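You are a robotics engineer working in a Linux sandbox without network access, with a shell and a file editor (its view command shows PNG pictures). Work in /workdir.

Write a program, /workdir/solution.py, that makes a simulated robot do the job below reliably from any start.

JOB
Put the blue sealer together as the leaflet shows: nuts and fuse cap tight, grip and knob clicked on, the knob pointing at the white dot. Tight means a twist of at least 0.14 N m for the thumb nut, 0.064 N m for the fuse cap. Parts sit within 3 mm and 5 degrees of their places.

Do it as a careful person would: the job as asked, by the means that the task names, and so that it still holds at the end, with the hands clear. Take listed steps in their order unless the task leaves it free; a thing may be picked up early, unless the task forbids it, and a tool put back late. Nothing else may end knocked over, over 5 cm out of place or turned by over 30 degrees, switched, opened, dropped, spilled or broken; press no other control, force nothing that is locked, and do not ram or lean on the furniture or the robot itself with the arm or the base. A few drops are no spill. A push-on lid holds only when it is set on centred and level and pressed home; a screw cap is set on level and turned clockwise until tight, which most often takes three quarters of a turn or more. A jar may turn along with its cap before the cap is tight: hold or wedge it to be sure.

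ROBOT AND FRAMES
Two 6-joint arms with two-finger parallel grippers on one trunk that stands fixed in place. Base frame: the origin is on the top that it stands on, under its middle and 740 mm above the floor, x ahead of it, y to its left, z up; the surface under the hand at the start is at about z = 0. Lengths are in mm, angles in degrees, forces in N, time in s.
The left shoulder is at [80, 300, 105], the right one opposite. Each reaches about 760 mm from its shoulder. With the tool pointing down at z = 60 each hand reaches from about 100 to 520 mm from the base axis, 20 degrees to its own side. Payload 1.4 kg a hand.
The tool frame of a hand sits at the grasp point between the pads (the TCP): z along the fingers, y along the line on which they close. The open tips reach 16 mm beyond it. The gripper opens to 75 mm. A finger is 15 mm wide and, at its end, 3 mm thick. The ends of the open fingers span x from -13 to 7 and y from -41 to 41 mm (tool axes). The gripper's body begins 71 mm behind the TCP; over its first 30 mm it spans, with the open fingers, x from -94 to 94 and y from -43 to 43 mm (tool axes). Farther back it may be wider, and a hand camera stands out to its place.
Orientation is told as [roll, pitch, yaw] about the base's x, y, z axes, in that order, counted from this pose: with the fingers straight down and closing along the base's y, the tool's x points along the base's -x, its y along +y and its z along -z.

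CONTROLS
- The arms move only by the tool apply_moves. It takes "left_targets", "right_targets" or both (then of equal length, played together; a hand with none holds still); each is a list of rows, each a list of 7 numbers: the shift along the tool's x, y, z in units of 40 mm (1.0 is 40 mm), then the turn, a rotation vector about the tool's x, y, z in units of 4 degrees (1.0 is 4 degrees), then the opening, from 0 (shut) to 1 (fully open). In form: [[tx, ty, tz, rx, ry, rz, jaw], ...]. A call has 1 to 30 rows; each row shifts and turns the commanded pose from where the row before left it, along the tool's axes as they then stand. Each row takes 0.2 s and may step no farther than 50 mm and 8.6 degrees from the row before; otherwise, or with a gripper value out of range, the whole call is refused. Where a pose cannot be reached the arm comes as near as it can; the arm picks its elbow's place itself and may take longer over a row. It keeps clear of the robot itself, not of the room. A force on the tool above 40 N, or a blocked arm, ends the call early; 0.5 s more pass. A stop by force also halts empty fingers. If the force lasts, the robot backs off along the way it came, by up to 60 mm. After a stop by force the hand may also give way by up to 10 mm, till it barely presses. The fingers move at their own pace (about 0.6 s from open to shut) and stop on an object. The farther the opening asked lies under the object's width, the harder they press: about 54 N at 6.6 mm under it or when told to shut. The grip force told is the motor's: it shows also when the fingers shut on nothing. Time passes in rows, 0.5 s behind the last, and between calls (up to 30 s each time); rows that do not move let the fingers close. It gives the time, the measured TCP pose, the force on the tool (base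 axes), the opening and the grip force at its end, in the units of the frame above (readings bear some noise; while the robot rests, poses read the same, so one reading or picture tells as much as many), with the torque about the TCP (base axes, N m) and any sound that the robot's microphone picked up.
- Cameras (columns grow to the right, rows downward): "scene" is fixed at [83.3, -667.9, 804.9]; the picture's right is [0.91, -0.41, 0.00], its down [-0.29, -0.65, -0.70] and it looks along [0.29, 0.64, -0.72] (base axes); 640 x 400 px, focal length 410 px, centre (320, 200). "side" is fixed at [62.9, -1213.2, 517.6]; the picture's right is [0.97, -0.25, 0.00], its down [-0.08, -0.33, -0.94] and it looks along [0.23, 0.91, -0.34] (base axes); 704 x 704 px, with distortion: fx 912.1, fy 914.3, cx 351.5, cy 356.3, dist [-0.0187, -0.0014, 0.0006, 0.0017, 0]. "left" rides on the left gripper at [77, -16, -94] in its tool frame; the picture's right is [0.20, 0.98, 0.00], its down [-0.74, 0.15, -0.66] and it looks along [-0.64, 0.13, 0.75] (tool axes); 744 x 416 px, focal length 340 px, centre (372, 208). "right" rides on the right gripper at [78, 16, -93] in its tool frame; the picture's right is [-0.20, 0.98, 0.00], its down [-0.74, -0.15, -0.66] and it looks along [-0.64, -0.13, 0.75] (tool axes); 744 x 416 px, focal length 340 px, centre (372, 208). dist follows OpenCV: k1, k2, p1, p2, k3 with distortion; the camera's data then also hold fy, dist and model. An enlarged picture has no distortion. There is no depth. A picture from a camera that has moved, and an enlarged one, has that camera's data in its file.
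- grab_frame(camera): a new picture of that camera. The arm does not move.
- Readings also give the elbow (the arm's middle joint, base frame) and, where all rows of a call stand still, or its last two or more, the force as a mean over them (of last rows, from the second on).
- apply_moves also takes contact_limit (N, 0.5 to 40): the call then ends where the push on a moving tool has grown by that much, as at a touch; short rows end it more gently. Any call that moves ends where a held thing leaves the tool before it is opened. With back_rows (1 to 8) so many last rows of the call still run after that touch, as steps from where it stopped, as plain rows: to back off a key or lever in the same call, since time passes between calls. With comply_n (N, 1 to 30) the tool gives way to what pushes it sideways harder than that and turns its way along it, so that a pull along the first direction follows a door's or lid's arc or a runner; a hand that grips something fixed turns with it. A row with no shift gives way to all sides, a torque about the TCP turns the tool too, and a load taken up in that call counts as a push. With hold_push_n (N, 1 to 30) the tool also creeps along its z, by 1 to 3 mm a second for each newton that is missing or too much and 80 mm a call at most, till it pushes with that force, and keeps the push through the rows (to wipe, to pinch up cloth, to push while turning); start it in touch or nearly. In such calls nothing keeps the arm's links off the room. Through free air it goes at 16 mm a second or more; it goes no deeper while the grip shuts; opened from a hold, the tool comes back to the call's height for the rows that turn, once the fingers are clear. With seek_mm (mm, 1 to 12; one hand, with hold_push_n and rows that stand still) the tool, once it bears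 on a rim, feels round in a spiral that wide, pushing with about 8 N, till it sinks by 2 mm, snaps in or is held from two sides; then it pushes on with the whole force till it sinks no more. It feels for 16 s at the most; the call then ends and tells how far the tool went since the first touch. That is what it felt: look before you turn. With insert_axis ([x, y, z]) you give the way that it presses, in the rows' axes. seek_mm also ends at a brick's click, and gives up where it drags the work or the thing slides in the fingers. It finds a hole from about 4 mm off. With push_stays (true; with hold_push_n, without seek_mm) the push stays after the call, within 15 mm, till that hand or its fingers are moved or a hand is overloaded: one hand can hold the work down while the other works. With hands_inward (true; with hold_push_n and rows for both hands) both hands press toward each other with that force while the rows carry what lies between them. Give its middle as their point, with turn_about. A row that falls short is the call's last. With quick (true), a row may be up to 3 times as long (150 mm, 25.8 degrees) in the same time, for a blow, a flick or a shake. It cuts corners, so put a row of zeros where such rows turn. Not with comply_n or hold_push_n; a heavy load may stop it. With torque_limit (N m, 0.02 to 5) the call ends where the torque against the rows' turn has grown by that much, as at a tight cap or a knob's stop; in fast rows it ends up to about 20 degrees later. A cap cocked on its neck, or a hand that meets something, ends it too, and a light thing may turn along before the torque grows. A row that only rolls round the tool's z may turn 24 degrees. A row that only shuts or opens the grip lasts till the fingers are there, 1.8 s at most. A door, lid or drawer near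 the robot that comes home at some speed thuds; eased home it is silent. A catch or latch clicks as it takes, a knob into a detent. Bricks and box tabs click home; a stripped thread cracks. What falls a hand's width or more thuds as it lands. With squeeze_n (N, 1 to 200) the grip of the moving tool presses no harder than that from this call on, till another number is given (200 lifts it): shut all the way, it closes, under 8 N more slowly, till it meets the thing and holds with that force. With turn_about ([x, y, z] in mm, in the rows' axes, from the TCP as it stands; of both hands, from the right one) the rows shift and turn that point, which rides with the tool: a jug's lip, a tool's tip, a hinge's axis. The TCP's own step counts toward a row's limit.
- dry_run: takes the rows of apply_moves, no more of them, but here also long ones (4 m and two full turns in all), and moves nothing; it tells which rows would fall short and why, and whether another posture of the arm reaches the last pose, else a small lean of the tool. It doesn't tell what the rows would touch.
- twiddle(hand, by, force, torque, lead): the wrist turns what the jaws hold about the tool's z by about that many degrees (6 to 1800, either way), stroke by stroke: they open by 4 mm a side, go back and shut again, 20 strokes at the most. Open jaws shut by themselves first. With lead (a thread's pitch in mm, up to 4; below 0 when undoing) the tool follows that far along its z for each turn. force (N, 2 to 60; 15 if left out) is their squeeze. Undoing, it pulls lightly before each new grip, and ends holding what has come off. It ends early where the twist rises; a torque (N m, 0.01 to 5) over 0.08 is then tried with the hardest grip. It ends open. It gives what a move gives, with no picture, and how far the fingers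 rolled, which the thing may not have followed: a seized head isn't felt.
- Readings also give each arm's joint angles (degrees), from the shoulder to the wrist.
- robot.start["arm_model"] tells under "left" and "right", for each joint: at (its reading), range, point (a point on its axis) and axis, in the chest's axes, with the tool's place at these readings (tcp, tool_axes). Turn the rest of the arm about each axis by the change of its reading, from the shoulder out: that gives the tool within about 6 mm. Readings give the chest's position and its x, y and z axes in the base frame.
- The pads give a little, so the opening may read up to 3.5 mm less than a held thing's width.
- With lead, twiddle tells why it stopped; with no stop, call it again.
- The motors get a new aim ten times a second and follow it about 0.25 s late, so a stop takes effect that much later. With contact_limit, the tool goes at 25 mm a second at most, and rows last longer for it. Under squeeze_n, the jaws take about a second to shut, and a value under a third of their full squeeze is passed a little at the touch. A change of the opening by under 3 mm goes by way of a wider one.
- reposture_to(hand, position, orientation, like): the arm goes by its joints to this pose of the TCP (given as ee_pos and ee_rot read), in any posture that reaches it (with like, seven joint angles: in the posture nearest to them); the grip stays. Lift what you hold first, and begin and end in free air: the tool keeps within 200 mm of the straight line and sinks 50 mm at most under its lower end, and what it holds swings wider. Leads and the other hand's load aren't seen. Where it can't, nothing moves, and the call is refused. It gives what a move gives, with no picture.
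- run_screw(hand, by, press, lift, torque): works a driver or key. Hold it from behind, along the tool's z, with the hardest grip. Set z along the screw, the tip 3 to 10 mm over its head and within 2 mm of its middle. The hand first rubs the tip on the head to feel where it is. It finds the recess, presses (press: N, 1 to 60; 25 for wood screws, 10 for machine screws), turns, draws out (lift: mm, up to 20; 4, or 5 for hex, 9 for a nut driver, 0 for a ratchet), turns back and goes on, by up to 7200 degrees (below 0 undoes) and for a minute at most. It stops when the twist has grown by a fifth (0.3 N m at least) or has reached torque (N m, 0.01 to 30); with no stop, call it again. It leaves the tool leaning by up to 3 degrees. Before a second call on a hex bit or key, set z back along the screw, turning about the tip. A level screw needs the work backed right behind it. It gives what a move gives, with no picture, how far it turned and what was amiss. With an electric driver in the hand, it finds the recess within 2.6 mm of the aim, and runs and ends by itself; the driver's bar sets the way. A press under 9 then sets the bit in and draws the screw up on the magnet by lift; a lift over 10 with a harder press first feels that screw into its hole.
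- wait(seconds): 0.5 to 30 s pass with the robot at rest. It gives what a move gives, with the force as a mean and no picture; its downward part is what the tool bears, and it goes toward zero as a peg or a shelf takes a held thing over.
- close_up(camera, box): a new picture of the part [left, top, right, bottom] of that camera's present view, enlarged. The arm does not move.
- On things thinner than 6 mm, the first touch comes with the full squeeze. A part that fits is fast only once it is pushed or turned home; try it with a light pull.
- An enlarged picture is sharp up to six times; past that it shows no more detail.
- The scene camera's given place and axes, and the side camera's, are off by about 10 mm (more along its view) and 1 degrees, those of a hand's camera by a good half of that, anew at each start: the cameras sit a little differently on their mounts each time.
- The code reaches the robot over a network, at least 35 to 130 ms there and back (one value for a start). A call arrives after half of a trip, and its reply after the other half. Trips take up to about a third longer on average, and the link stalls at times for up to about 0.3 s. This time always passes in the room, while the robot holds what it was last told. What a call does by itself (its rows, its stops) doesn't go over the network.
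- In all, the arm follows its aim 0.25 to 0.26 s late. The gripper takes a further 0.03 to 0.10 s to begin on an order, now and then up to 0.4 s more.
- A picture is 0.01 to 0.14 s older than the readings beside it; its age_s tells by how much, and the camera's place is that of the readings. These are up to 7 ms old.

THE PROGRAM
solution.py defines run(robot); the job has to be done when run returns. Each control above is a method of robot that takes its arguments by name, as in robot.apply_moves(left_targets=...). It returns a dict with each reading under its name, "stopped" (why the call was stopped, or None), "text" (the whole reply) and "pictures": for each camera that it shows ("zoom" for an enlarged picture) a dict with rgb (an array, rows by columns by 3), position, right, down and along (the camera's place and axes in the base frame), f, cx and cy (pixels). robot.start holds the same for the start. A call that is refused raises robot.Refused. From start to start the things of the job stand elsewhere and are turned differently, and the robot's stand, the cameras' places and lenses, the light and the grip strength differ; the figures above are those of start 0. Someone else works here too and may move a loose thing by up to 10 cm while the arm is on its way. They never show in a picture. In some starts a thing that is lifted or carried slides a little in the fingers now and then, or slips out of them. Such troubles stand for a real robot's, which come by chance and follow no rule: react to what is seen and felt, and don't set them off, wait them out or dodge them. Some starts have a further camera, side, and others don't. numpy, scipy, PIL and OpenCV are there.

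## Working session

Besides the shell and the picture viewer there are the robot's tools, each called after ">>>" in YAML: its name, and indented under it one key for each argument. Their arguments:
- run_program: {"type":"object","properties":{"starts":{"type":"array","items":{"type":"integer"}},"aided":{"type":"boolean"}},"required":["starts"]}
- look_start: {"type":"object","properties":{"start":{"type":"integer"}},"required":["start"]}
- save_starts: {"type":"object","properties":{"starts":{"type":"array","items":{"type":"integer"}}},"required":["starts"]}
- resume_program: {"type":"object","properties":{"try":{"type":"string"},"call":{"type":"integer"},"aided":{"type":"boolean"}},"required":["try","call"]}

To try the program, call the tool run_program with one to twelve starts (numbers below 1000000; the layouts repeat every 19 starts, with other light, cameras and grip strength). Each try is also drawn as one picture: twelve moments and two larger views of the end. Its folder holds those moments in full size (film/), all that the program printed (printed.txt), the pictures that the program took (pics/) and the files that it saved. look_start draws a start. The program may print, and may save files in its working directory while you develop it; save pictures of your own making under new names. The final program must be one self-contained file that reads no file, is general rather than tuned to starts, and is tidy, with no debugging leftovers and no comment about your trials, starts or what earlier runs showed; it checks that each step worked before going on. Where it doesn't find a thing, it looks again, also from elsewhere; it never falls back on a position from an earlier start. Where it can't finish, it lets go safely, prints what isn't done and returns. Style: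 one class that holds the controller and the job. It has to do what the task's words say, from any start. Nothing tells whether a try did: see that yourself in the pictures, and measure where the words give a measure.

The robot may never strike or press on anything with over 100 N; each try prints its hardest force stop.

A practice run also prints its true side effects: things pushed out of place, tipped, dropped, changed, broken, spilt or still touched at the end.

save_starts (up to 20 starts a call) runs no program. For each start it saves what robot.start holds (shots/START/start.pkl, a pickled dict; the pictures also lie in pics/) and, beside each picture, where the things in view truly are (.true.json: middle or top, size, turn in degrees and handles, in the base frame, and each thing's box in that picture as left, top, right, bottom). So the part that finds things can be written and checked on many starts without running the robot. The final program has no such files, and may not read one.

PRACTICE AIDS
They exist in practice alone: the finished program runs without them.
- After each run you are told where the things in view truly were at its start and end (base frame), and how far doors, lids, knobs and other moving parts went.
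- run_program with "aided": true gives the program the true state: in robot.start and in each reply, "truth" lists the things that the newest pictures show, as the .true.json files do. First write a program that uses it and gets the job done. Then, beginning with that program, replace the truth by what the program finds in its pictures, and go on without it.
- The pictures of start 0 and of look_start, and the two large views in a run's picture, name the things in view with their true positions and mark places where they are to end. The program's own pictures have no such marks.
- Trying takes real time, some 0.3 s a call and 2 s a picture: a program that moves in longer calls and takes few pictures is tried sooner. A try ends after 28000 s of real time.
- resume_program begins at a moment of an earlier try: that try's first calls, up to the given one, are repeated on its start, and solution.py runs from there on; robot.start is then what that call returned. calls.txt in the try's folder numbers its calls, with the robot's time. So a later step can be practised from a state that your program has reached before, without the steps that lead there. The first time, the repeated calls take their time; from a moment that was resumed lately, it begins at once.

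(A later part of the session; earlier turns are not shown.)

```bash
cd /workdir; cat src/c_models.py src/d_job.py
```

```text
# ---------------------------------------------------------------- models

def hand_bodies(opening):
    """The fingers and the gripper's body in the tool's frame."""
    tip = [(3.8, 0, 16.3), (-4.7, 0, 16.3), (5.55, 2.75, 15), (-4.7, 2.75, 15)]
    knee = [(8.4, 0.1, -11.9), (5.9, 7.35, -11.9), (-27.3, 0.1, -11.9), (-27.3, 6.35, -11.9)]
    root = [(6.95, 3.25, -50.9), (6.95, 22.6, -50.9), (-62.7, 3.25, -50.9), (-62.7, 12, -50.9)]
    slide = [(x, y, z) for x, wide in ((9, 24), (-95, 12)) for y in (1.5, wide) for z in (-53, -72)]
    bodies = [box((-95, 24), (-46, 46), (-90, -67))]
    for side in (1, -1):
        for corners, tint in ((tip + knee, "black"), (knee + root, "black"), (slide, None)):
            bodies.append(solid(np.add(corners, (0, opening / 2, 0)) * (1, side, 1), tint))
    return bodies


def base_bodies():
    """The sealer's base. Origin: on its top, midway between the terminals; x to the hinge, y to the back."""
    bodies = [box((-125, 165), (-40, 39.9), (-47.5, 0), "blue", 4.3), box((-85, 85.9), (-88, -30), (-47.5, 0), "blue", 4.3),
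              box((-73, 73), (-9.6, 9.6), (0, 4)), rod((-58, -62, 0), 7.95, 0, 16, "unblue", 0.3),
              disc((-58, -62, 16), 3.75), rod((55, -62, 0), 2.95, 0, 11.5, "any", 1),
              disc((55, -82, 0), 2.5, "white"), disc((5, -72, 0.3), 4, "red")]
    for side in (-1, 1):
        cheek = [(145 + 12 * np.cos(a), y * side, 27.7 + 12 * np.sin(a)) for a in np.linspace(0, np.pi, 19) for y in (15, 23)]
        bodies += [rod((92 * side, 0, 0), 7.9, 0, 8, "white", 0.4), rod((92 * side, 0, 0), 2.4, 8, 24.4, "brass", 0.7),
                   rod((0, 25.5 * side, 0), 2.4, 0, 18.6, "any", 0.7),
                   rod((52 * side, 25.5, 0), 2.4, 0, 6.2, "any", 1), rod((52 * side, -25.5, 0), 2.4, 0, 6.2, "any", 1),
                   box((145 + 12 * side, 145 + 15.5 * side), (-15, 15), (0, 27)),
                   solid(cheek + [(x, y * side, 0) for x in (133, 157) for y in (15, 23)], "any", creases=True),
                   disc((145, 15 * side, 27.7), 3.5, axis=Y), disc((145, 23 * side, 27.7), 3.5, axis=Y)]
    return bodies


BASE, BASE_HEIGHT = base_bodies(), 50
BASE_TOP = grid([-125, -60, 20, 90, 160], [-85, -40, 0, 40], [0])
LINK_BODIES = {1: [box((-38, 38), (-38, 38), (-20, 300))], 2: [box((-35, 280), (-38, 38), (-35, 98))],
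               3: [box((-35, 105), (-38, 38), (-110, 0))], 6: [box((-98, 0), (-50, 50), (-205, -67)), box((0, 104), (-42, 42), (-135, -78))]}
STAND = [box((-55, 55), (-55, 55), (0, 900))] + [box((15, 108), (y - 48, y + 48), (0, 145)) for y in (-300, 300)]

LEAFLET = [box((0, 1), (-210, 210), (6, 307), "white"), box((2, 160), (-150, 150), (0, 305))]
LEANING = turn(Y, 30)
NEXT_PLACE = [box((0, 200), (-500, 0), (0, 320))]
BOARD = [box((-100, 100), (-55, 55), (0, 8), "brass", 0.7), rod((-60, -30, 0), 8.7, 8, 20, "any", 0.4, creases=True),
         box((39.5, 60), (-23, 8), (8, 20), "any", creases=True), box((46, 54), (-45.5, -34), (8, 13.4), "any")] + [
    box((x - 4.8, x + 4.8), (20.5, 50), (8, 19.1), "any", creases=True) for x in (-55.3, 55.3)]
UP, TIP = np.array([0, 0, 1.0]), 16.3
PINCH = shift(z=TIP - 4)
UPSIDE_DOWN, ON_SIDE, TOPPLED = turn(X, 180), turn(X, 90), turn(Y, 90)


def along(z, *xs):
    return [(x, 0, z) for x in sorted({*xs, *np.negative(xs)})]


def extent(bodies, pose=SAME):
    """The lowest and the highest corner of the box round a model."""
    corners = np.vstack([apply(pose, body.corners) + way * body.soft for body in bodies for way in (-1, 1)])
    return corners.min(0), corners.max(0)


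def grasps_of(bodies, period, long, width, depth, pinches, lying=SAME):
    """The tool's poses for pinching a part across a `width` at one of the `pinches`, from above as it is `lying`, with
    the fingertips `depth` beyond. Also: those poses once the pads have squared the part up, and how awkward they are."""
    low, high = extent(bodies, lying)
    yaws = [0] if period < 360 and lying is SAME else [0, 180] if long or lying is TOPPLED else np.arange(0, 360, 15 if period else 360)
    at, yaw, skew, tilt, lean = grid(range(len(pinches)), yaws, spaced(15 * long, 15), np.arange(-50, 60 - 20 * long, 10), spaced(20, 10)).T
    points = apply(lying, pinches)[at.astype(int)]
    tips, sideways = points[:, Z] - low[Z] - depth * np.cos(np.radians(tilt)), abs(np.sin(np.radians(lean)))
    lowest = (points[:, Z] - low[Z] - depth).clip(1.2, 3.3)
    rise = (np.maximum(lowest, 1.2 + (width / 2 + 5.5) * sideways) + 4.7 * abs(np.sin(np.radians(tilt))) - tips).clip(0)
    keep = tips + rise + width / 2 * sideways < (high - low)[Z] - 1
    at = inverse(lying) @ shift(*(points + np.outer(rise, UP)).T)
    poses, squared = (at @ turn(Z, yaw + k * skew) @ turn(Y, tilt) @ turn(X, k * lean) @ DOWN @ shift(z=depth - TIP) for k in (1, 0))
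    rough = (lean != 0) | (skew != 0) | (lying is not SAME)
    return [x[keep] for x in (poses, squared, np.full(len(keep), width), rough, abs(points[:, X]) * long / 60 + abs(lean) / 8 + abs(skew) / 10)]


def kind_of(name, bodies, period, holds, entry, drop=0.0, rests=None, way=UP, play=2.2, squeeze=200, twist=0.0, clicks=False):
    """A kind of part. It stands on its origin and looks the same after a turn by `period`. It is taken by one of
    its `holds` (see grasps_of), the first of which serves to fit it, and may lie as they or its `rests` say.
    It comes to its place against `way`, can first touch `entry` short of it, is let go `drop` short of it
    and is taken to be there when it is seen less than `play` short of it."""
    low, high = extent(bodies)
    radius, long = (high - low)[1:].max() / 2, bool(high[X] - low[X] > 50)
    inset = np.eye(3)[X if long else Z] * ((high - low) / 2 - radius).clip(0)
    grasps, squared, widths, rough, awkward = map(np.concatenate, zip(*(grasps_of(bodies, period, long, *hold) for hold in holds)))
    rests = [shift(z=-extent(bodies, rest)[0][Z]) @ rest for rest in rests or [SAME] + [hold[3] for hold in holds[1:]]]
    return SimpleNamespace(
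        name=name, bodies=bodies, period=period, width=holds[0][0], entry=entry, drop=drop, rests=rests, way=way, play=play,
        squeeze=squeeze, twist=twist, clicks=clicks, long=long, low=low, high=high, middle=(low + high) / 2,
        ends=grid([low[X], high[X]] if long else [0], [0], [0]), turns=turn(Z, np.arange(0, 360, max(period, 15))),
        balls=beads((low + high) / 2 - inset, (low + high) / 2 + inset, radius, int((high - low)[X if long else Z] / radius)),
        grasps=grasps, squared=squared, widths=widths, rough=rough, awkward=awkward)


def round_holds(width, z, depth):
    return [(width, depth, [(0, 0, z)], lying) for lying in (SAME, UPSIDE_DOWN, TOPPLED)]


def lever_bodies():
    lug = [(132 + 11 * np.cos(a), y, 11 - 11 * np.sin(a)) for a in np.linspace(0, np.pi, 19) for y in (-14, 14)]
    return [box((-143, 140.5), (-14, 14), (21, 36), "blue", 3), box((-78, 52), (-6, 6), (3.5, 21), "any", weight=0.5),
            box((-78, 52), (-6, 6), (0, 3.5), "red"), solid([*lug, *grid((121, 143), (-14, 14), [22])], "any", creases=True),
            rod((-121.5, 0, 0), 3.8, 36, 46, "unblue", 1, weight=4), *(disc((132, y, 11), 3.5, axis=Y, weight=3) for y in (-14, 14))]


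STATIONS = (0, 15, 30, 45, 57)
BAR = kind_of("insulating bar", [box((-70, 70), (-7, 7), (0, 14), "red", 0.7)], 180, [(14, 4, along(10, *STATIONS))], 4)
ELEMENT = kind_of(
    "heating element", [box((-84, 84), (-2, 2), (6.6, 7.3), "any", weight=0.3)] + [
        body for x in (-92, 92) for body in (rod((x, 0, 0), 7.9, 0, 8, "red", 0.4), disc((x, 0, 8), 3.2), disc((x, 0, 0), 3.2))], 180,
    [(4, 5, along(7, 0, 18, 36)), (15.8, 3, along(4, 92), UPSIDE_DOWN), (8, 4, along(4, 92), ON_SIDE)], 16.4, drop=7, play=4)
NUT = kind_of(
    "thumb nut", [lathe((0, 0, 0), [(10.4, 8.3), (11, 8.9), (11, 16.4), (10, 18)], "brass"), rod((0, 0, 0), 6.1, 0, 8.3, "brass"),
                  disc((0, 0, 18), 2.8), disc((0, 0, 18), 10, weight=0.5), disc((0, 0, 0), 2.8), disc((0, 0, 0), 6)], 0,
    round_holds(21.4, 13, 4), 9.6, drop=4.6, twist=0.14)
COVER = kind_of(
    "strip cover", [box((-68, 68), (-12.3, 12.3), (0, 17), "brass", 0.1, creases=True), box((-68, 68), (-20.5, 20.5), (0, 1), "brass")], 180,
    [(24.6, 5, along(10, *STATIONS)), (41, 5, along(1, *STATIONS), UPSIDE_DOWN), (17, 6, np.add(along(8.5, *STATIONS), (0, 9, 0)), ON_SIDE)],
    18.6, rests=[SAME, UPSIDE_DOWN, turn(X, 117)])
STRIP = kind_of(
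    "clamp strip", [box((-65, 65), (-10, 10), (0, 8), "any", 0.3, creases=True)] + [
        disc((x, 0, z), 2.9, weight=3) for x in (-52, 0, 52) for z in (0, 8)], 180,
    [(20, 3, along(6.5, *STATIONS)), (8, 5, along(4, *STATIONS), ON_SIDE)], 17.6, drop=13.6)
FUSE = kind_of("fuse", [rod((0, 0, 0), 2.95, 0, 32, "any", 0.4, creases=True)], 0,
               [(6, 4, [(0, 0, 24)]), (6, 3, [(0, 0, 6)], TOPPLED)], 16, play=5, squeeze=12)
KNOB = kind_of(
    "timer knob", [lathe((0, 0, 0), [(12.9, 1), (12.8, 16), (12.4, 16.6)], "any", weight=0.3), disc((0, 0, 16.6), 12.6, "white"),
                   rod((0, 0, 0), 14.2, 0, 1, "any", weight=0.3), box((-1.15, 1.15), (-12, -0.1), (16.6, 16.9), "red", weight=3)], 360,
    round_holds(26, 10.5, 4.5), 11.5, drop=2, clicks=True)
CAP = kind_of("fuse cap", [lathe((0, 0, 0), [(10, 0), (10, 18), (9.25, 22)], "black"), disc((0, 0, 22), 9, weight=0.5)], 0,
              round_holds(19.6, 14, 5), 17, drop=2.5, twist=0.064)
LEVER = kind_of("pressure arm", lever_bodies(), 360, [(28, 6, along(29, 0, 20, 40, 60)), (28, 6, along(26, 0, 20, 40, 60), UPSIDE_DOWN)] + [
    (36, 8, along(18, 0, 20, 40), turn(X, roll)) for roll in (90, -90)], 22, rests=[SAME, turn(Y, 2.2) @ UPSIDE_DOWN, ON_SIDE, turn(X, -90)])
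PIN = kind_of(
    "hinge pin", [lathe((0, 0, 0), [(8.1, -14), (8.9, -13.2), (8.9, -0.8), (8.1, 0)], "black", axis=X),
                  lathe((0, 0, 0), [(3, 0), (3, 48.2), (2, 50)], "any", axis=X, weight=0.3)], 360,
    [(17.8, 5, [(-8.5, 0, 0)]), (14, -3.6, [(-7, 0, 0)], turn(Z, 90))], 50, drop=1, rests=[turn(Y, 7)], way=np.array([0, -1.0, 0]))
PIN.turns = turn(X, spaced(45, 15))
GRIP = kind_of("palm grip", [lathe((0, 0, 0), [(19.3, 13), (19.85, 15), (19.85, 20), (18.5, 22.6), (12, 25.2), (3, 26)], "black"),
                             rod((0, 0, 0), 15.5, 0, 13, "black")], 0, round_holds(39.6, 17, 8), 10, drop=2, clicks=True)
PEG = shift(-121.5, 0, 36)

# The leaflet's steps: each part with its place on the base.
STEPS = [(BAR, SAME), (ELEMENT, shift(z=8)), (NUT, shift(92, 0, 16)), (NUT, shift(-92, 0, 16)), (COVER, SAME),
         (STRIP, shift(0, 25.5, 1)), (STRIP, shift(0, -25.5, 1)), (NUT, shift(0, 25.5, 9)), (NUT, shift(0, -25.5, 9)),
         (FUSE, shift(-58, -62)), (KNOB, shift(55, -62)), (CAP, shift(-58, -62, 15.2)), (LEVER, shift(13, 0, 16.9)),
         (PIN, shift(145, -23, 27.7) @ turn(Z, 90)), (GRIP, shift(13, 0, 16.9) @ PEG)]


def pointed(view, pose):
    """The knob's pose, turned so that its pointer lies where a picture shows red."""
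    poses = pose @ turn(Z, np.arange(0, 360, 4))
    colours = sample(view.rgb, project(view, apply(poses, grid([0], np.arange(-9, -3), [16.8]))))
    pose = poses[cv2.GaussianBlur((np.log(colours + 8) @ TINTS["red"]).mean(1), (1, 5), 0).argmax()]
    pointer, score = fit([view], KNOB.bodies[-1:], pose, (1.5, 1.5, 0.1, 0.1, 0.1, 12), 5)
    return pose @ turn(Z, yaw_of(inverse(pose) @ pointer) * (score > 0.4))


def jostled(views, kind, pose, blur, shifts, turns):
    """The best of the poses that come from shifting a part and turning it about its middle, and its score."""
    pivot = shift(*apply(pose, kind.middle)[0])
    motions = nudge(np.c_[np.repeat(shifts, len(turns), 0), np.tile(turns, (len(shifts), 1))])
    return search(views, kind.bodies, pose, step_between(pose, pivot @ motions @ inverse(pivot) @ pose), max(blur, 1))


def centred(kind, pose, middle):
    return shift(*middle - apply(pose, kind.middle)[0]) @ pose


def identify(views, kind, guess):
    """How a part lies that may have come to rest in any way, from a picture from above and one from aside.
    Gives its pose and how well they show it."""
    middle, eye = apply(guess, kind.middle)[0], place_of(views[0].camera)
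    pixel, found = views[0].focal / length(eye - middle), []
    for rest in kind.rests:
        yaws = yaw_of(guess) + np.array([0, 180]) if kind.long else np.arange(0, 360, 360 if abs(rest[Z, Z]) > 0.9 else 15)
        shifts = grid(spaced(14, 2), spaced(14, 2), spaced(20, 20)) @ np.array([(1, 0, 0), (0, 1, 0), unit(eye - middle)])
        coarse = [jostled(views[:1], kind, centred(kind, turn(Z, yaw) @ rest, middle), 1.2 * pixel, shifts, np.outer(spaced(6 * kind.long, 1.5), UP))
                  for yaw in yaws]
        for pose, _ in sorted(coarse, key=lambda result: -result[1])[:2]:
            sight, across = unit(eye - apply(pose, kind.middle)[0]), unit(np.cross(UP, pose[:3, X if kind.long else Z] + 1e-3))
            pose = jostled(views, kind, pose, 1.5 * pixel, np.outer(spaced(40, 2), sight), np.outer(spaced(36 * kind.long, 2), across))[0]
            for size in (2, 1):
                pose = jostled(views, kind, pose, 0.7 * size * pixel, grid(*[spaced(size, size)] * 3), np.zeros((1, 3)))[0]
                pose = fit(views, kind.bodies, pose, (4, 4, 4, 8, 8, 8), max(4, size * pixel))[0]
            pose = pointed(views[0], pose) if kind is KNOB and pose[Z, Z] > 0.9 else pose
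            fits = [fit([view], kind.bodies, pose, (1.5, 1.5, 1.5, 1, 1, 1), max(4, pixel))[0] for view in views]
            found.append((fits[0], np.mean([likeness(view, kind.bodies, seen) for view, seen in zip(views, fits)])))
    pose, score = max(found, key=lambda result: result[1])
    return settled(kind, pose, eye), score


def settled(kind, pose, eye):
    """The pose, moved along the line of sight and laid flat if that is nearly how it would rest on the table."""
    middle, rest = apply(pose, kind.middle)[0], max(kind.rests, key=lambda rest: rest[Z, :3] @ pose[Z, :3])
    if not kind.long and abs(pose[Z, Z]) < 0.7:
        pose, rest = pose @ turn(Z, np.degrees(np.arctan2(-pose[Z, Y], -pose[Z, X]))), kind.rests[-1]
    flat = turn(Z, yaw_of(pose @ inverse(rest))) @ rest
    height = apply(flat, kind.middle)[0, Z]
    if abs(middle[Z] - height) > 8 or length(step_between(flat, pose)[3 + kind.long:]) > (5 if kind.long else 25):
        return pose
    return centred(kind, flat, middle + (eye - middle) * (height - middle[Z]) / (eye - middle)[Z])


def between_pads(in_hand, grasp):
    """How a part can sit between flat pads: as a grasp says, but for a shift along them and a turn about their axis."""
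    x, _, z, _, tilt, _ = step_between(PINCH, in_hand @ grasp @ PINCH)
    return PINCH @ shift(x, 0, z) @ turn(Y, tilt) @ inverse(grasp @ PINCH)

# ---------------------------------------------------------------- the job

FULL_OPENING = 75.0
ROW_MM, ROW_DEGREES = 42.0, 7.5
SAFE_HEIGHT = 65.0  # above whatever may lie unseen on the table
PARKED = np.array([0, -45, 15, -10, 0, 0.0])
FRICTION = np.array([0.25, 0.52, 0.46, 0.37, 0.35, 0.34])  # how far each joint trails its command
< truncated lines 218-432 >
...eading, trailing = np.where(moved, np.sign(posture - trailing), heading), np.where(moved, posture, trailing)
            aims.append(posture + self.sag[hand] + FRICTION * heading - self.offsets[hand])
        return self.play(hand, tool_at(ROOTS[hand], np.clip(aims, LOWEST, HIGHEST)), **options)

    def steer(self, hand, postures, **options):
        stopped = self.lead(hand, postures, **options)
        if stopped:
            raise Setback(f"the {hand} arm was stopped: {stopped}")

    def glide(self, hand, *tools, pace=4.0):
        """Moves the tool on straight lines through poses, by `pace` mm or degrees a row."""
        path = [self.tool(hand)]
        for tool in tools:
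            step = step_between(path[-1], tool)
            count = int(max(length(step[:3]), length(step[3:])) / pace) + 1
            path += list(path[-1] @ nudge(np.outer(np.arange(1, count + 1) / count, step)))
        self.steer(hand, [self.posture(hand, tool) for tool in path[1:]])

    def arrive(self, hand, tool, within, points=((0, 0, 0),)):
        """Brings the tool to a pose near by, so that some points of it come within a distance of their places.
        The joints stick and have backlash, so they always come up to their angles from the same side."""
        goal = self.posture(hand, tool)
        places = apply(tool_at(self.roots[hand], goal), points)
        for attempt in range(6):
            self.steer(hand, goal - np.outer([1, 1, 2 / 3, 1 / 3, 0], RUN_UP))
            self.arrivals[hand] += 1
            self.sag[hand] += (goal - self.joints(hand)) / min(self.arrivals[hand], 3)
            miss = length((apply(self.tool(hand), points) - places) * [1, 1, 0.5]).max()
            self.note("arrive", attempt, miss, self.sag[hand].copy())
            if miss < within * (1 + attempt / 8):
                break

    def grip(self, hand, opening, **options):
        self.jaw[hand] = min(opening, FULL_OPENING)
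        self.play(hand, [self.aim[hand]], **options)

    # -------- looking

    def blockers(self, hand, tool, opening):
        """What may block the sight of a hand's camera: its own fingers first, then the arms."""
        other = links(self.roots[OTHER[hand]], self.joints(OTHER[hand]))
        own = links(self.roots[hand], joints_for(self.roots[hand], tool))
        return ([(hand_bodies(opening), tool, 1.0), (LINK_BODIES[1], own[1], 0), (hand_bodies(self.opening(OTHER[hand])), other[6], 2.0)]
                + [(bodies, other[link], 0) for link, bodies in LINK_BODIES.items()])

    def look(self, hand, at=None):
        """A new picture from a hand's camera, enlarged round the given points."""
        camera = self.tool(hand) @ self.mount[hand]
        if at is None:
            picture = self.call("grab_frame", camera=hand)["pictures"][hand]
        else:
            whole = make_view(self.robot.start["pictures"][hand], camera)
            pixels = project(whole, at).clip(0, whole.size)
            half = whole.size / 2 * np.clip((np.ptp(pixels, axis=0) / whole.size).max(), 0.25, 1)
            middle = ((pixels.min(0) + pixels.max(0)) / 2).clip(half, whole.size - half)
            picture = self.call("close_up", camera=hand, box=[round(x) for x in (*middle - half, *middle + half)])["pictures"]["zoom"]
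        view = make_view(picture, camera, self.blockers(hand, self.tool(hand), self.opening(hand)))
        view.hand, view.read = hand, read_joints(self.reply, hand)
        return view

    def park(self, hand):
        if abs(self.joints(hand) - PARKED).max() > 8:
            self.go(hand, PARKED)

    def nearest(self, place):
        return min(SIDES, key=lambda hand: abs(length(place - place_of(self.roots[hand])) - 280))

    def vantage(self, hand, points, distance, worth=None, unlike=(), eye=None):
        """A posture from which a hand's camera sees the points well, from above or across the line of sight of
        another `eye`, and how well it sees each. Postures far from those in `unlike` are preferred."""
        across = eye is not None
        count = 5000 if across else 2500
        worth = np.ones(len(points)) if worth is None else worth
        lens = make_view(self.robot.start["pictures"][hand], self.mount[hand], [(hand_bodies(self.jaw[hand]), SAME, 4.0)])
        pixels = grid(np.arange(4, lens.size[0], 8), np.arange(4, lens.size[1], 8))
        rays = np.c_[(pixels - lens.centre) / lens.focal, np.ones(len(pixels))]
        free = np.pad(in_sight(lens, apply(lens.camera, 400 * rays)).reshape(lens.size // 8), 1)
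        aims = points[self.random.choice(len(points), count, p=worth / worth.sum())]
        azimuth = np.degrees(np.arctan2(aims[:, 1] - 300 * SIDES[hand], aims[:, 0] - 60))
        pitch, lean, roll, right, down, far = self.random.uniform(
            (-60, -45 - 20 * across, -112, -0.5, -0.5, distance[0]), (15, 45 + 20 * across, 112, 0.5, -0.1, distance[1]), (count, 6)).T
        tools = turn(Z, azimuth) @ turn(Y, pitch) @ turn(X, lean) @ turn(Z, roll) @ DOWN
        sights = unit(np.c_[right, down, np.ones(count)]) * far[:, None]
        tools = shift(*(aims - apply(tools @ lens.camera, sights[:, None])[:, 0]).T) @ tools
        joints = joints_for(self.roots[hand], tools)
        reached = (self.leeway(hand, joints) > 7) & (tools[:, Z, 3] > SAFE_HEIGHT + 25)
        joints, cameras = joints[reached], tools[reached] @ lens.camera
        local = apply(inverse(cameras), points)
        u, v = np.moveaxis(((local[..., :2] / local[..., 2:].clip(1) * lens.focal + lens.centre) // 8 + 1).clip(0, np.array(free.shape) - 1).astype(int), -1, 0)
        steep = (cameras[:, None, 2, 3] - points[:, 2]) / length(local)
        angle = (steep - 0.4) / 0.4
        if across:
            angle = length(np.cross(unit(place_of(cameras)[:, None] - points), unit(eye - points))) ** 2 * np.interp(steep, [0.15, 0.35, 0.6, 0.9], [0, 1, 1, 0.5])
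        quality = free[u, v] * angle.clip(0, 1) * (np.mean(distance) / length(local)).clip(0, 1) ** (2 - across)
        liking = 1 - abs(joints - self.joints(hand)).max(1) / 900
        if len(unlike):
            liking = np.min([length((joints - other) * [1, 1, 1, 1, 1, 0.5]).clip(0, 70) for other in unlike], 0)
        ranked = np.argsort(-(quality @ worth) * liking)[:700]
        ranked = ranked[self.clearance(hand, joints[ranked], self.jaw[hand], self.load_balls(hand)) > 20][:40 if across else 10]
        if not len(ranked):
            raise Setback("there is no place to look from")
        arms = self.blockers(hand, self.tool(hand), self.jaw[hand])[2:] + [(*thing, 0) for thing in self.things(self.parts)]
        for i in ranked:
            lens.camera = cameras[i]
            lens.blockers = arms + [(LINK_BODIES[1], links(self.roots[hand], joints[i])[1], 0)]
            quality[i] *= in_sight(lens, points + UP)
        best = max(ranked, key=lambda i: quality[i] @ worth * liking[i])
        return joints[best], quality[best]

    # -------- calibration

    def calibrate_mount(self, hand):
        """Finds where a hand's camera sits from the way it sees the fingers."""
        fingers = hand_bodies(self.opening(hand))
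        tips = [(x, y, z) for x, z in ((0, 28), (0, -25)) for y in (-52, 52)]
        views = [self.look(hand), self.look(hand, apply(self.tool(hand), tips))]
        for view in views:
            view.camera, view.blockers = self.mount[hand], []
        shifts = grid(*[np.arange(-18, 18.1, 1.5)] * 3, [0], [0], [0])
        tool, score = fit(views, fingers, SAME, (6, 6, 6, 0.35, 0.35, 0.35), 10, search(views[:1], fingers, SAME, shifts, 2.5)[0])
        if score < 0.4:
            raise Setback("the fingers were not made out")
        self.mount[hand] = inverse(tool) @ self.mount[hand]

    def locate_base(self, view):
        """The base's pose in a picture, wherever it stands, or None."""
        slack = (40, 40, 40, 6, 6, 6)

        def merit(pose):
            return likeness(view, self.sealer, pose) * (abs(pose[2, 3] - BASE_HEIGHT) < 45 and pose[2, 2] > 0.98)

        if self.base is not None:
            pose = fit([view], self.sealer, self.base, slack, 8)[0]
            if merit(pose) > 0.5:
                return pose
        blueness = LOGS[cv2.blur(view.rgb, (7, 7))] @ TINTS["blue"]
        blue = cv2.morphologyEx(np.uint8(blueness - np.median(blueness) > 0.5), cv2.MORPH_CLOSE, np.ones((11, 11)))
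        thickness = cv2.distanceTransform(blue, cv2.DIST_L2, 3)
        middle = on_level(view, np.array(np.unravel_index(thickness.argmax(), thickness.shape)[::-1]), 35)
        pixel = view.focal / length(middle - place_of(view.camera))
        guesses = shift(*middle[:2], BASE_HEIGHT) @ turn(Z, np.arange(0, 360, 7.5)) @ shift(-15, 30)
        coarse = [search([view], BASE[:2], guess, steps_round(guess, view, spaced(64, 8), spaced(30, 30), along=spaced(104, 8)), 5 * pixel, 60)
                  for guess in guesses]
        found = []
        for guess, _ in sorted(coarse, key=lambda result: -result[1])[:6]:
            for bodies, size in ((BASE[:2], 4), (self.sealer, 3), (self.sealer, 1.5)):
                steps = steps_round(guess, view, spaced(2 * size, size), spaced(6 * size, 3 * size), spaced(size, size), spaced(size, size / 2))
                guess = search([view], bodies, guess, steps, 0.8 * size * pixel)[0]
            found.append(fit([view], self.sealer, guess, slack, 10)[0])
        pose = max(found, key=merit)
        self.note("base", merit(pose))
        return pose if merit(pose) > 0.45 else None

    def calibrate_arms(self, poses, sightings, views):
        """Finds the errors of the arms, and the poses of things on the table, that explain the sightings best.
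        A sighting is a view, the number of a thing, some points of it and the pose in which the camera saw it."""
        spread = np.r_[1, 1, 1, 3, 2, 3, 0.5, 0.3, 0.5, 0.35, 0.35, 0.35, 15, 6, 4, 0.7, 0.7, 0.01]
        hands, reads, things, marks, seen = map(np.array, zip(*[
            (view.hand, view.read, thing, mark, apply(pose, mark)[0]) for view, thing, points, pose in sightings for mark in points]))
        first = {hand: read_joints(self.robot.start, hand) for hand in SIDES}

        def adopt(values):
            for hand, (offsets, mount, root) in zip(SIDES, (values[:36].reshape(2, 18) * spread).reshape(2, 3, 6)):
                self.offsets[hand], self.mount[hand] = offsets, nudge(mount) @ self.first_mount[hand]
                self.roots[hand] = ROOTS[hand] @ nudge(root)
            x, y, yaw = values[36:].reshape(-1, 3).T * 50
            return shift(*(place_of(poses) + np.c_[x, y, 0 * x]).T) @ turn(Z, yaw) @ shift(*-place_of(poses).T) @ poses

        def misfit(values):
            points, misfits = apply(adopt(values)[things], marks[:, None]), [values]
            for hand in SIDES:
                mine = hands == hand
                tools = tool_at(self.roots[hand], np.vstack([first[hand], reads[mine]]) + self.offsets[hand])
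                expected = apply(inverse(tools[1:] @ self.mount[hand]), points[mine])[:, 0]
                misfits += [(place_of(tools[0]) - self.robot.start[hand + "_ee_pos"]) / 4,
                            ((unit(expected) - unit(seen[mine])) * length(seen[mine])[:, None]).ravel()]
            return np.concatenate(misfits)

        solution = least_squares(misfit, np.zeros(36 + 3 * len(poses)), loss="soft_l1", f_scale=2, max_nfev=25)
        poses = adopt(solution.x)
        self.note("misfit", len(sightings), np.sqrt(np.mean(solution.fun[len(solution.x):] ** 2)), np.median(abs(solution.fun[len(solution.x):])))
        for view in views:
            tool = tool_at(self.roots[view.hand], view.read + self.offsets[view.hand])
            view.camera, view.blockers[0] = tool @ self.mount[view.hand], (hand_bodies(FULL_OPENING), tool, 1.5)
        return poses

    def calibrate(self):
        """Finds the base and looks at it from several postures of each arm."""
        for hand in SIDES:
            self.play(hand, [shift(z=25) @ self.aim[hand]])
            self.park(hand)
            self.calibrate_mount(hand)
        self.first_mount, sightings, views = dict(self.mount), [], self.survey_views
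        table = grid(np.arange(250, 500, 40), np.arange(-300, 420, 40), [BASE_HEIGHT])
        unseen = np.ones(len(table))
        for hand in SIDES:
            tried = []
            while sum(view.hand == hand for view, *_ in sightings) < 4:
                if len(tried) > 12:
                    raise Setback("the base was not found")
                if self.base is None:
                    joints, quality = self.vantage(hand, table, (300, 450), unseen)
                    unseen *= 1 - 0.7 * quality
                else:
                    joints, _ = self.vantage(hand, apply(self.base, BASE_TOP), (180, 400), unlike=tried)
                tried.append(joints)
                self.go(hand, joints)
                views.append(self.look(hand))
                pose = self.locate_base(views[-1])
                if pose is not None:
                    sightings.append((views[-1], 0, marks_of(BASE), inverse(views[-1].camera) @ pose))
                    self.base, = self.calibrate_arms(levelled(pose, BASE_HEIGHT)[None], sightings, views)
            self.park(hand)

    def relocate_base(self):
        """Looks for the base anew, for it may have been moved."""
        hand = self.nearest(place_of(self.base))
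        self.park(OTHER[hand])
        self.go(hand, self.vantage(hand, apply(self.base, BASE_TOP), (280, 420))[0])
        pose = self.locate_base(self.look(hand))
        if pose is None:
            raise Setback("the base was not found")
        self.base, self.base_lost = levelled(pose, BASE_HEIGHT), False

    def recalibrate(self, views):
        """Calibrates the arms anew, with all things that have been found as landmarks."""
        parts = [part for part in self.parts if part.pose is not None and part.kind.name not in (PIN.name, FUSE.name)]
        things = [(BASE, self.base), *self.fixtures, *((part.kind.bodies, part.pose) for part in parts)]
        sightings = []
        for number, ((bodies, pose), part) in enumerate(zip(things, [None] * (len(things) - len(parts)) + parts)):
            slack = (10, 10, 10, 2, 2, 2) if part is None else (5, 5, 1, 0.3, 0.3, 2)
            for view in best_views(self.screened(views, [part], bodies), bodies, pose, 16 if part is None else 5):
                guess = search([view], bodies, pose, steps_round(pose, view, spaced(9, 1.5)), 1.3)[0]
                guess = fit([view], bodies, guess, slack, 5)[0]
                if likeness(view, bodies, guess) > 0.5:
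                    sightings.append((view, number, marks_of(bodies), inverse(view.camera) @ guess))
        self.base, *poses = self.calibrate_arms(np.array([pose for _, pose in things]), sightings, views)
        self.fixtures = [(bodies, poses.pop(0)) for bodies, _ in self.fixtures]
        for part in parts:
            part.pose = poses.pop(0)
```

```bash
cd /workdir; sed -n 1,230p src/d_job.py
```

```text
# ---------------------------------------------------------------- the job

FULL_OPENING = 75.0
ROW_MM, ROW_DEGREES = 42.0, 7.5
SAFE_HEIGHT = 65.0  # above whatever may lie unseen on the table
PARKED = np.array([0, -45, 15, -10, 0, 0.0])
FRICTION = np.array([0.25, 0.52, 0.46, 0.37, 0.35, 0.34])  # how far each joint trails its command
RUN_UP = np.array([0.75, 0.9, 0.9, -0.9, -0.8, 0.8])  # the way from just above a posture into it


class Setback(Exception):
    """A step did not work out and has to be tried anew."""


@dataclass(eq=False)
class Part:
    """A part that is not yet in its place: where it lies, or how it is held, or where it was lost."""
    kind: SimpleNamespace
    pose: np.ndarray = None
    in_hand: np.ndarray = None
    grasp: int = None
    lost_at: np.ndarray = None
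    fallen: bool = False
    clicked: bool = False

    def middle(self):
        return self.lost_at if self.pose is None else apply(self.pose, self.kind.middle)[0]

    def lose(self):
        self.lost_at, self.pose, self.in_hand, self.fallen = self.middle(), None, None, True

    def caught_at(self, opening):
        width = self.kind.widths[self.grasp]
        return opening > max(width - 4.5, 1)


class SealerAssembly:
    """Drives both arms through the assembly."""

    def __init__(self, robot):
        self.robot, self.reply = robot, robot.start
        self.random = np.random.default_rng(1)
        self.aim = {hand: read_tool(self.reply, hand) for hand in SIDES}
        self.jaw = dict.fromkeys(SIDES, FULL_OPENING)
        self.roots, self.offsets = dict(ROOTS), {hand: np.zeros(6) for hand in SIDES}
        self.sag, self.arrivals = {hand: np.zeros(6) for hand in SIDES}, dict.fromkeys(SIDES, 0)
        self.mount = {hand: self.told_mount(hand) for hand in SIDES}
        self.load = dict.fromkeys(SIDES)
        self.base, self.base_lost, self.sealer, self.fixtures = None, False, list(BASE), []
        self.parts = [Part(kind) for kind, _ in STEPS]
        self.first_mount, self.survey_views, self.setbacks = None, [], 0
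        self.mistakes, self.refused = [], {hand: [] for hand in SIDES}
        self.limits = np.array([(-200, -390, 90), (570, 390, 800)], float)

    def note(self, *words):
        pass

    # -------- state

    def told_mount(self, hand):
        picture = self.robot.start["pictures"][hand]
        camera = shift(*picture["position"])
        camera[:3, :3] = Rotation.from_matrix(np.transpose([picture[k] for k in ("right", "down", "along")])).as_matrix()
        return inverse(self.aim[hand]) @ camera

    def joints(self, hand):
        return read_joints(self.reply, hand) + self.offsets[hand]

    def tool(self, hand):
        return tool_at(self.roots[hand], self.joints(hand))

    def opening(self, hand):
        return self.reply[hand + "_grip_width"]

    def call(self, control, **arguments):
        try:
            reply = getattr(self.robot, control)(**arguments)
        except self.robot.Refused as refusal:
            raise Setback(f"{control} was refused: {refusal}") from refusal
        if "left_ee_pos" in reply:
            self.reply = reply
        return reply

    def check_loads(self):
        """Takes note of a load that has clicked home or slipped out of the fingers."""
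        for hand, part in self.load.items():
            if part is not None and not part.caught_at(self.opening(hand)):
                part.pose, self.load[hand] = self.tool(hand) @ part.in_hand, None
                part.lose()
                raise Setback(f"the {part.kind.name} slipped out of the {hand} hand")
            if part is not None and part.kind.clicks:
                part.clicked |= "snap" in str(self.reply.get("heard"))

    # -------- what is in the way

    def things(self, without=()):
        """The bodies and pose of everything that stands in the room."""
        loose = [(part.kind.bodies, part.pose) for part in self.parts if part.pose is not None and part not in without]
        bench = [] if self.base is None else [(self.sealer, self.base), (NEXT_PLACE, shift(470, self.base[1, 3] - 440) @ LEANING)]
        return [(STAND, SAME)] + self.fixtures + loose + bench

    def gaps(self, middles, radii, without=(), floor=True):
        """How far balls stay from the things, the walls and the table; beyond 30 mm, only roughly."""
        gaps = np.minimum(middles - self.limits[0], self.limits[1] - middles)[..., :2 + floor].min(-1) - radii
        radii = np.broadcast_to(radii, gaps.shape)
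        for bodies, pose in self.things(without):
            corners = corners_of(bodies)
            near = length(middles - apply(pose, corners.mean(0))) - radii < length(corners - corners.mean(0)).max() + 30
            points, gap, radius = apply(inverse(pose), middles[near]), gaps[near], radii[near]
            for body in bodies:
                beyond = abs(points - body.middle) - body.half
                gap = np.minimum(gap, length(beyond.clip(0)) + beyond.max(1).clip(None, 0) - radius)
            gaps[near] = gap
        return gaps

    def clearance(self, hand, joints, opening, load=(), without=(), other=None):
        """How far the arm, in each of the given postures, stays from everything."""
        joints, rival = np.atleast_2d(joints), OTHER[hand]
        middles, radii = arm_balls(hand, self.roots[hand], joints, opening, load)
        upper_arm, wrist = len(LINK_BALLS[1]), sum(map(len, LINK_BALLS.values()))
        gaps = self.gaps(middles[:, upper_arm:], radii[upper_arm:], without).min(1)
        for i in range(upper_arm + 4):
            gaps = np.minimum(gaps, (length(middles[:, wrist:] - middles[:, i:i + 1]) - radii[wrist:] - radii[i]).min(1) - 8 * (i < upper_arm))
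        others = arm_balls(rival, self.roots[rival], self.joints(rival) if other is None else other, self.opening(rival),
                           () if self.load[rival] in without else self.load_balls(rival))
        return np.minimum(gaps, apart(middles, radii, *others))

    def height(self, hand, joints, load=()):
        """How far above the table a hand and its load stay."""
        middles, radii = arm_balls(hand, self.roots[hand], joints, self.jaw[hand], load)
        return (middles[..., Z] - radii).min(-1)

    def leeway(self, hand, joints):
        """How many degrees a posture keeps from the ends of the joints' travel."""
        read = joints - self.offsets[hand]
        return np.minimum(np.minimum(read - LOWEST, HIGHEST - read).min(-1), joints[..., 2] - LOWEST[2])

    def load_balls(self, hand):
        part = self.load[hand]
        return () if part is None else np.c_[apply(part.in_hand, part.kind.balls[:, :3]), part.kind.balls[:, 3]]

    # -------- moving

    def play(self, hand, poses, **options):
        """Commands the tool through poses (as the robot reads them), in rows as long as may be."""
        path, stretch = [self.aim[hand]], 3 if options.get("quick") else 1
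        for pose in poses:
            step = step_between(path[-1], pose)
            count = int(max(length(step[:3]) / (ROW_MM + 6), length(step[3:]) / (ROW_DEGREES + 0.8)) / stretch) + 1
            path += list(path[-1] @ nudge(np.outer(np.arange(1, count + 1) / count, step)))
        for first in range(0, len(path) - 1, 30):
            some = np.array(path[first:first + 31])
            rows = np.c_[step_between(some[:-1], some[1:]) / [40, 40, 40, 4, 4, 4], np.full(len(some) - 1, self.jaw[hand] / FULL_OPENING)]
            reply = self.call("apply_moves", **{hand + "_targets": rows.tolist()}, **options)
            short = any("out of reach" in key for key in reply)
            self.aim[hand] = read_tool(reply, hand) if reply["stopped"] or short else some[-1]
            self.check_loads()
            if short and length(step_between(self.aim[hand], path[-1])) > 15:
                self.refused[hand] += [self.joints(hand), joints_for(ROOTS[hand], path[-1]) + self.offsets[hand]]
                return "out of reach"
            if reply["stopped"] and "left the tool" in reply["stopped"] and self.load[hand] is None:
                return self.play(hand, path[-1:], **options)
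            if reply["stopped"]:
                return reply["stopped"]
        return None

    def route(self, hand, goal):
        """Postures that lead to the goal, on a low arch or by way of another, as clear of things as its ends allow."""
        start, load, root = self.joints(hand), self.load_balls(hand), self.roots[hand]
        opening = max(self.opening(hand), self.jaw[hand])
        ends = self.clearance(hand, np.array([start, goal]), opening, load)
        margin = np.minimum(ends[0] - 2 + np.arange(33), ends[1] - 2 + np.arange(33)[::-1])
        leeway = np.linspace(*self.leeway(hand, np.array([start, goal])), 33).clip(None, 3) - 0.5
        arch = shift(z=np.outer([0, 15, 30, 50, 75, 110], np.interp(np.arange(33), [0, 6, 26, 32], [0, 1, 1, 0])))
        arches = joints_for(root, arch @ tool_at(root, np.linspace(start, goal, 33)))
        wildness = np.linspace(0, 1, 300)[:, None] ** 0.75
        vias = (start + goal) / 2 + wildness * (self.random.normal(size=(300, 6)) * [30, 45, 45, 40, 30, 30] - [0, 25, 5, -10, 0, 0])
        vias = vias.clip(LOWEST + 8, HIGHEST - 8)
        floor = np.linspace(*self.height(hand, np.array([start, goal]), load), 33).clip(None, SAFE_HEIGHT) - 3

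        def paths(needed):
            yield from arches[(abs(np.diff(arches, axis=1)).max((1, 2)) < 20) & (self.random.random(6) > self.setbacks / 10)]
            for via in vias[self.clearance(hand, vias, opening, load) >= needed[16]]:
                yield np.vstack([np.linspace(start, via, 17)[:-1], np.linspace(via, goal, 17)])

        for needed in (np.minimum(margin, 15), np.minimum(margin, 6)):
            for path in paths(needed):
                if (self.leeway(hand, path) >= leeway).all() and (self.height(hand, path, load) >= floor).all() and all(
                        (self.clearance(hand, path[some], opening, load) >= needed[some]).all() for some in (np.s_[4::4], np.s_[1:])):
                    return path
        raise Setback("there is no free way")

    def go(self, hand, goal):
        """Moves through free air to a posture."""
        path = self.route(hand, goal)
        fine = np.vstack([np.linspace(a, b, 6)[1:] for a, b in zip(path, path[1:])])
        poses = tool_at(ROOTS[hand], fine - self.offsets[hand])
        steps = step_between(poses[:-1], poses[1:])
        effort = np.cumsum(np.maximum(length(steps[:, :3]) / ROW_MM, length(steps[:, 3:]) / ROW_DEGREES))
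        marks = np.searchsorted(effort, np.linspace(0, effort[-1], int(effort[-1]) + 2)[1:-1])
        stopped = self.play(hand, [*poses[marks + 1], poses[-1]])
        self.sag[hand], self.arrivals[hand] = np.zeros(6), 0
        if stopped:
            raise Setback(f"the {hand} arm was stopped: {stopped}")

    def posture(self, hand, tool):
        """The posture for a pose of the tool, which is leaned outward if it has to be to get there."""
        x, y, _ = place_of(inverse(self.roots[hand]) @ tool)
        radial = shift(*place_of(tool)) @ turn(Z, np.degrees(np.arctan2(y, x)))
        joints = joints_for(self.roots[hand], radial @ turn(Y, -np.arange(0, 40, 0.5)) @ inverse(radial) @ tool)
        within = self.leeway(hand, joints) > 1.5
        if not within.any():
            raise Setback("a pose is out of reach")
        return joints[within.argmax()]

    def lead(self, hand, postures, **options):
        """Leads the arm through postures, each joint aimed ahead by as much as sag and friction hold it back.
        Tells why it was stopped, if it was."""
        aims, trailing, heading = [], self.joints(hand), np.zeros(6)
        for posture in postures:
            moved = abs(posture - trailing) > 0.08
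            heading, trailing = np.where(moved, np.sign(posture - trailing), heading), np.where(moved, posture, trailing)
            aims.append(posture + self.sag[hand] + FRICTION * heading - self.offsets[hand])
        return self.play(hand, tool_at(ROOTS[hand], np.clip(aims, LOWEST, HIGHEST)), **options)

    def steer(self, hand, postures, **options):
        stopped = self.lead(hand, postures, **options)
        if stopped:
            raise Setback(f"the {hand} arm was stopped: {stopped}")
```

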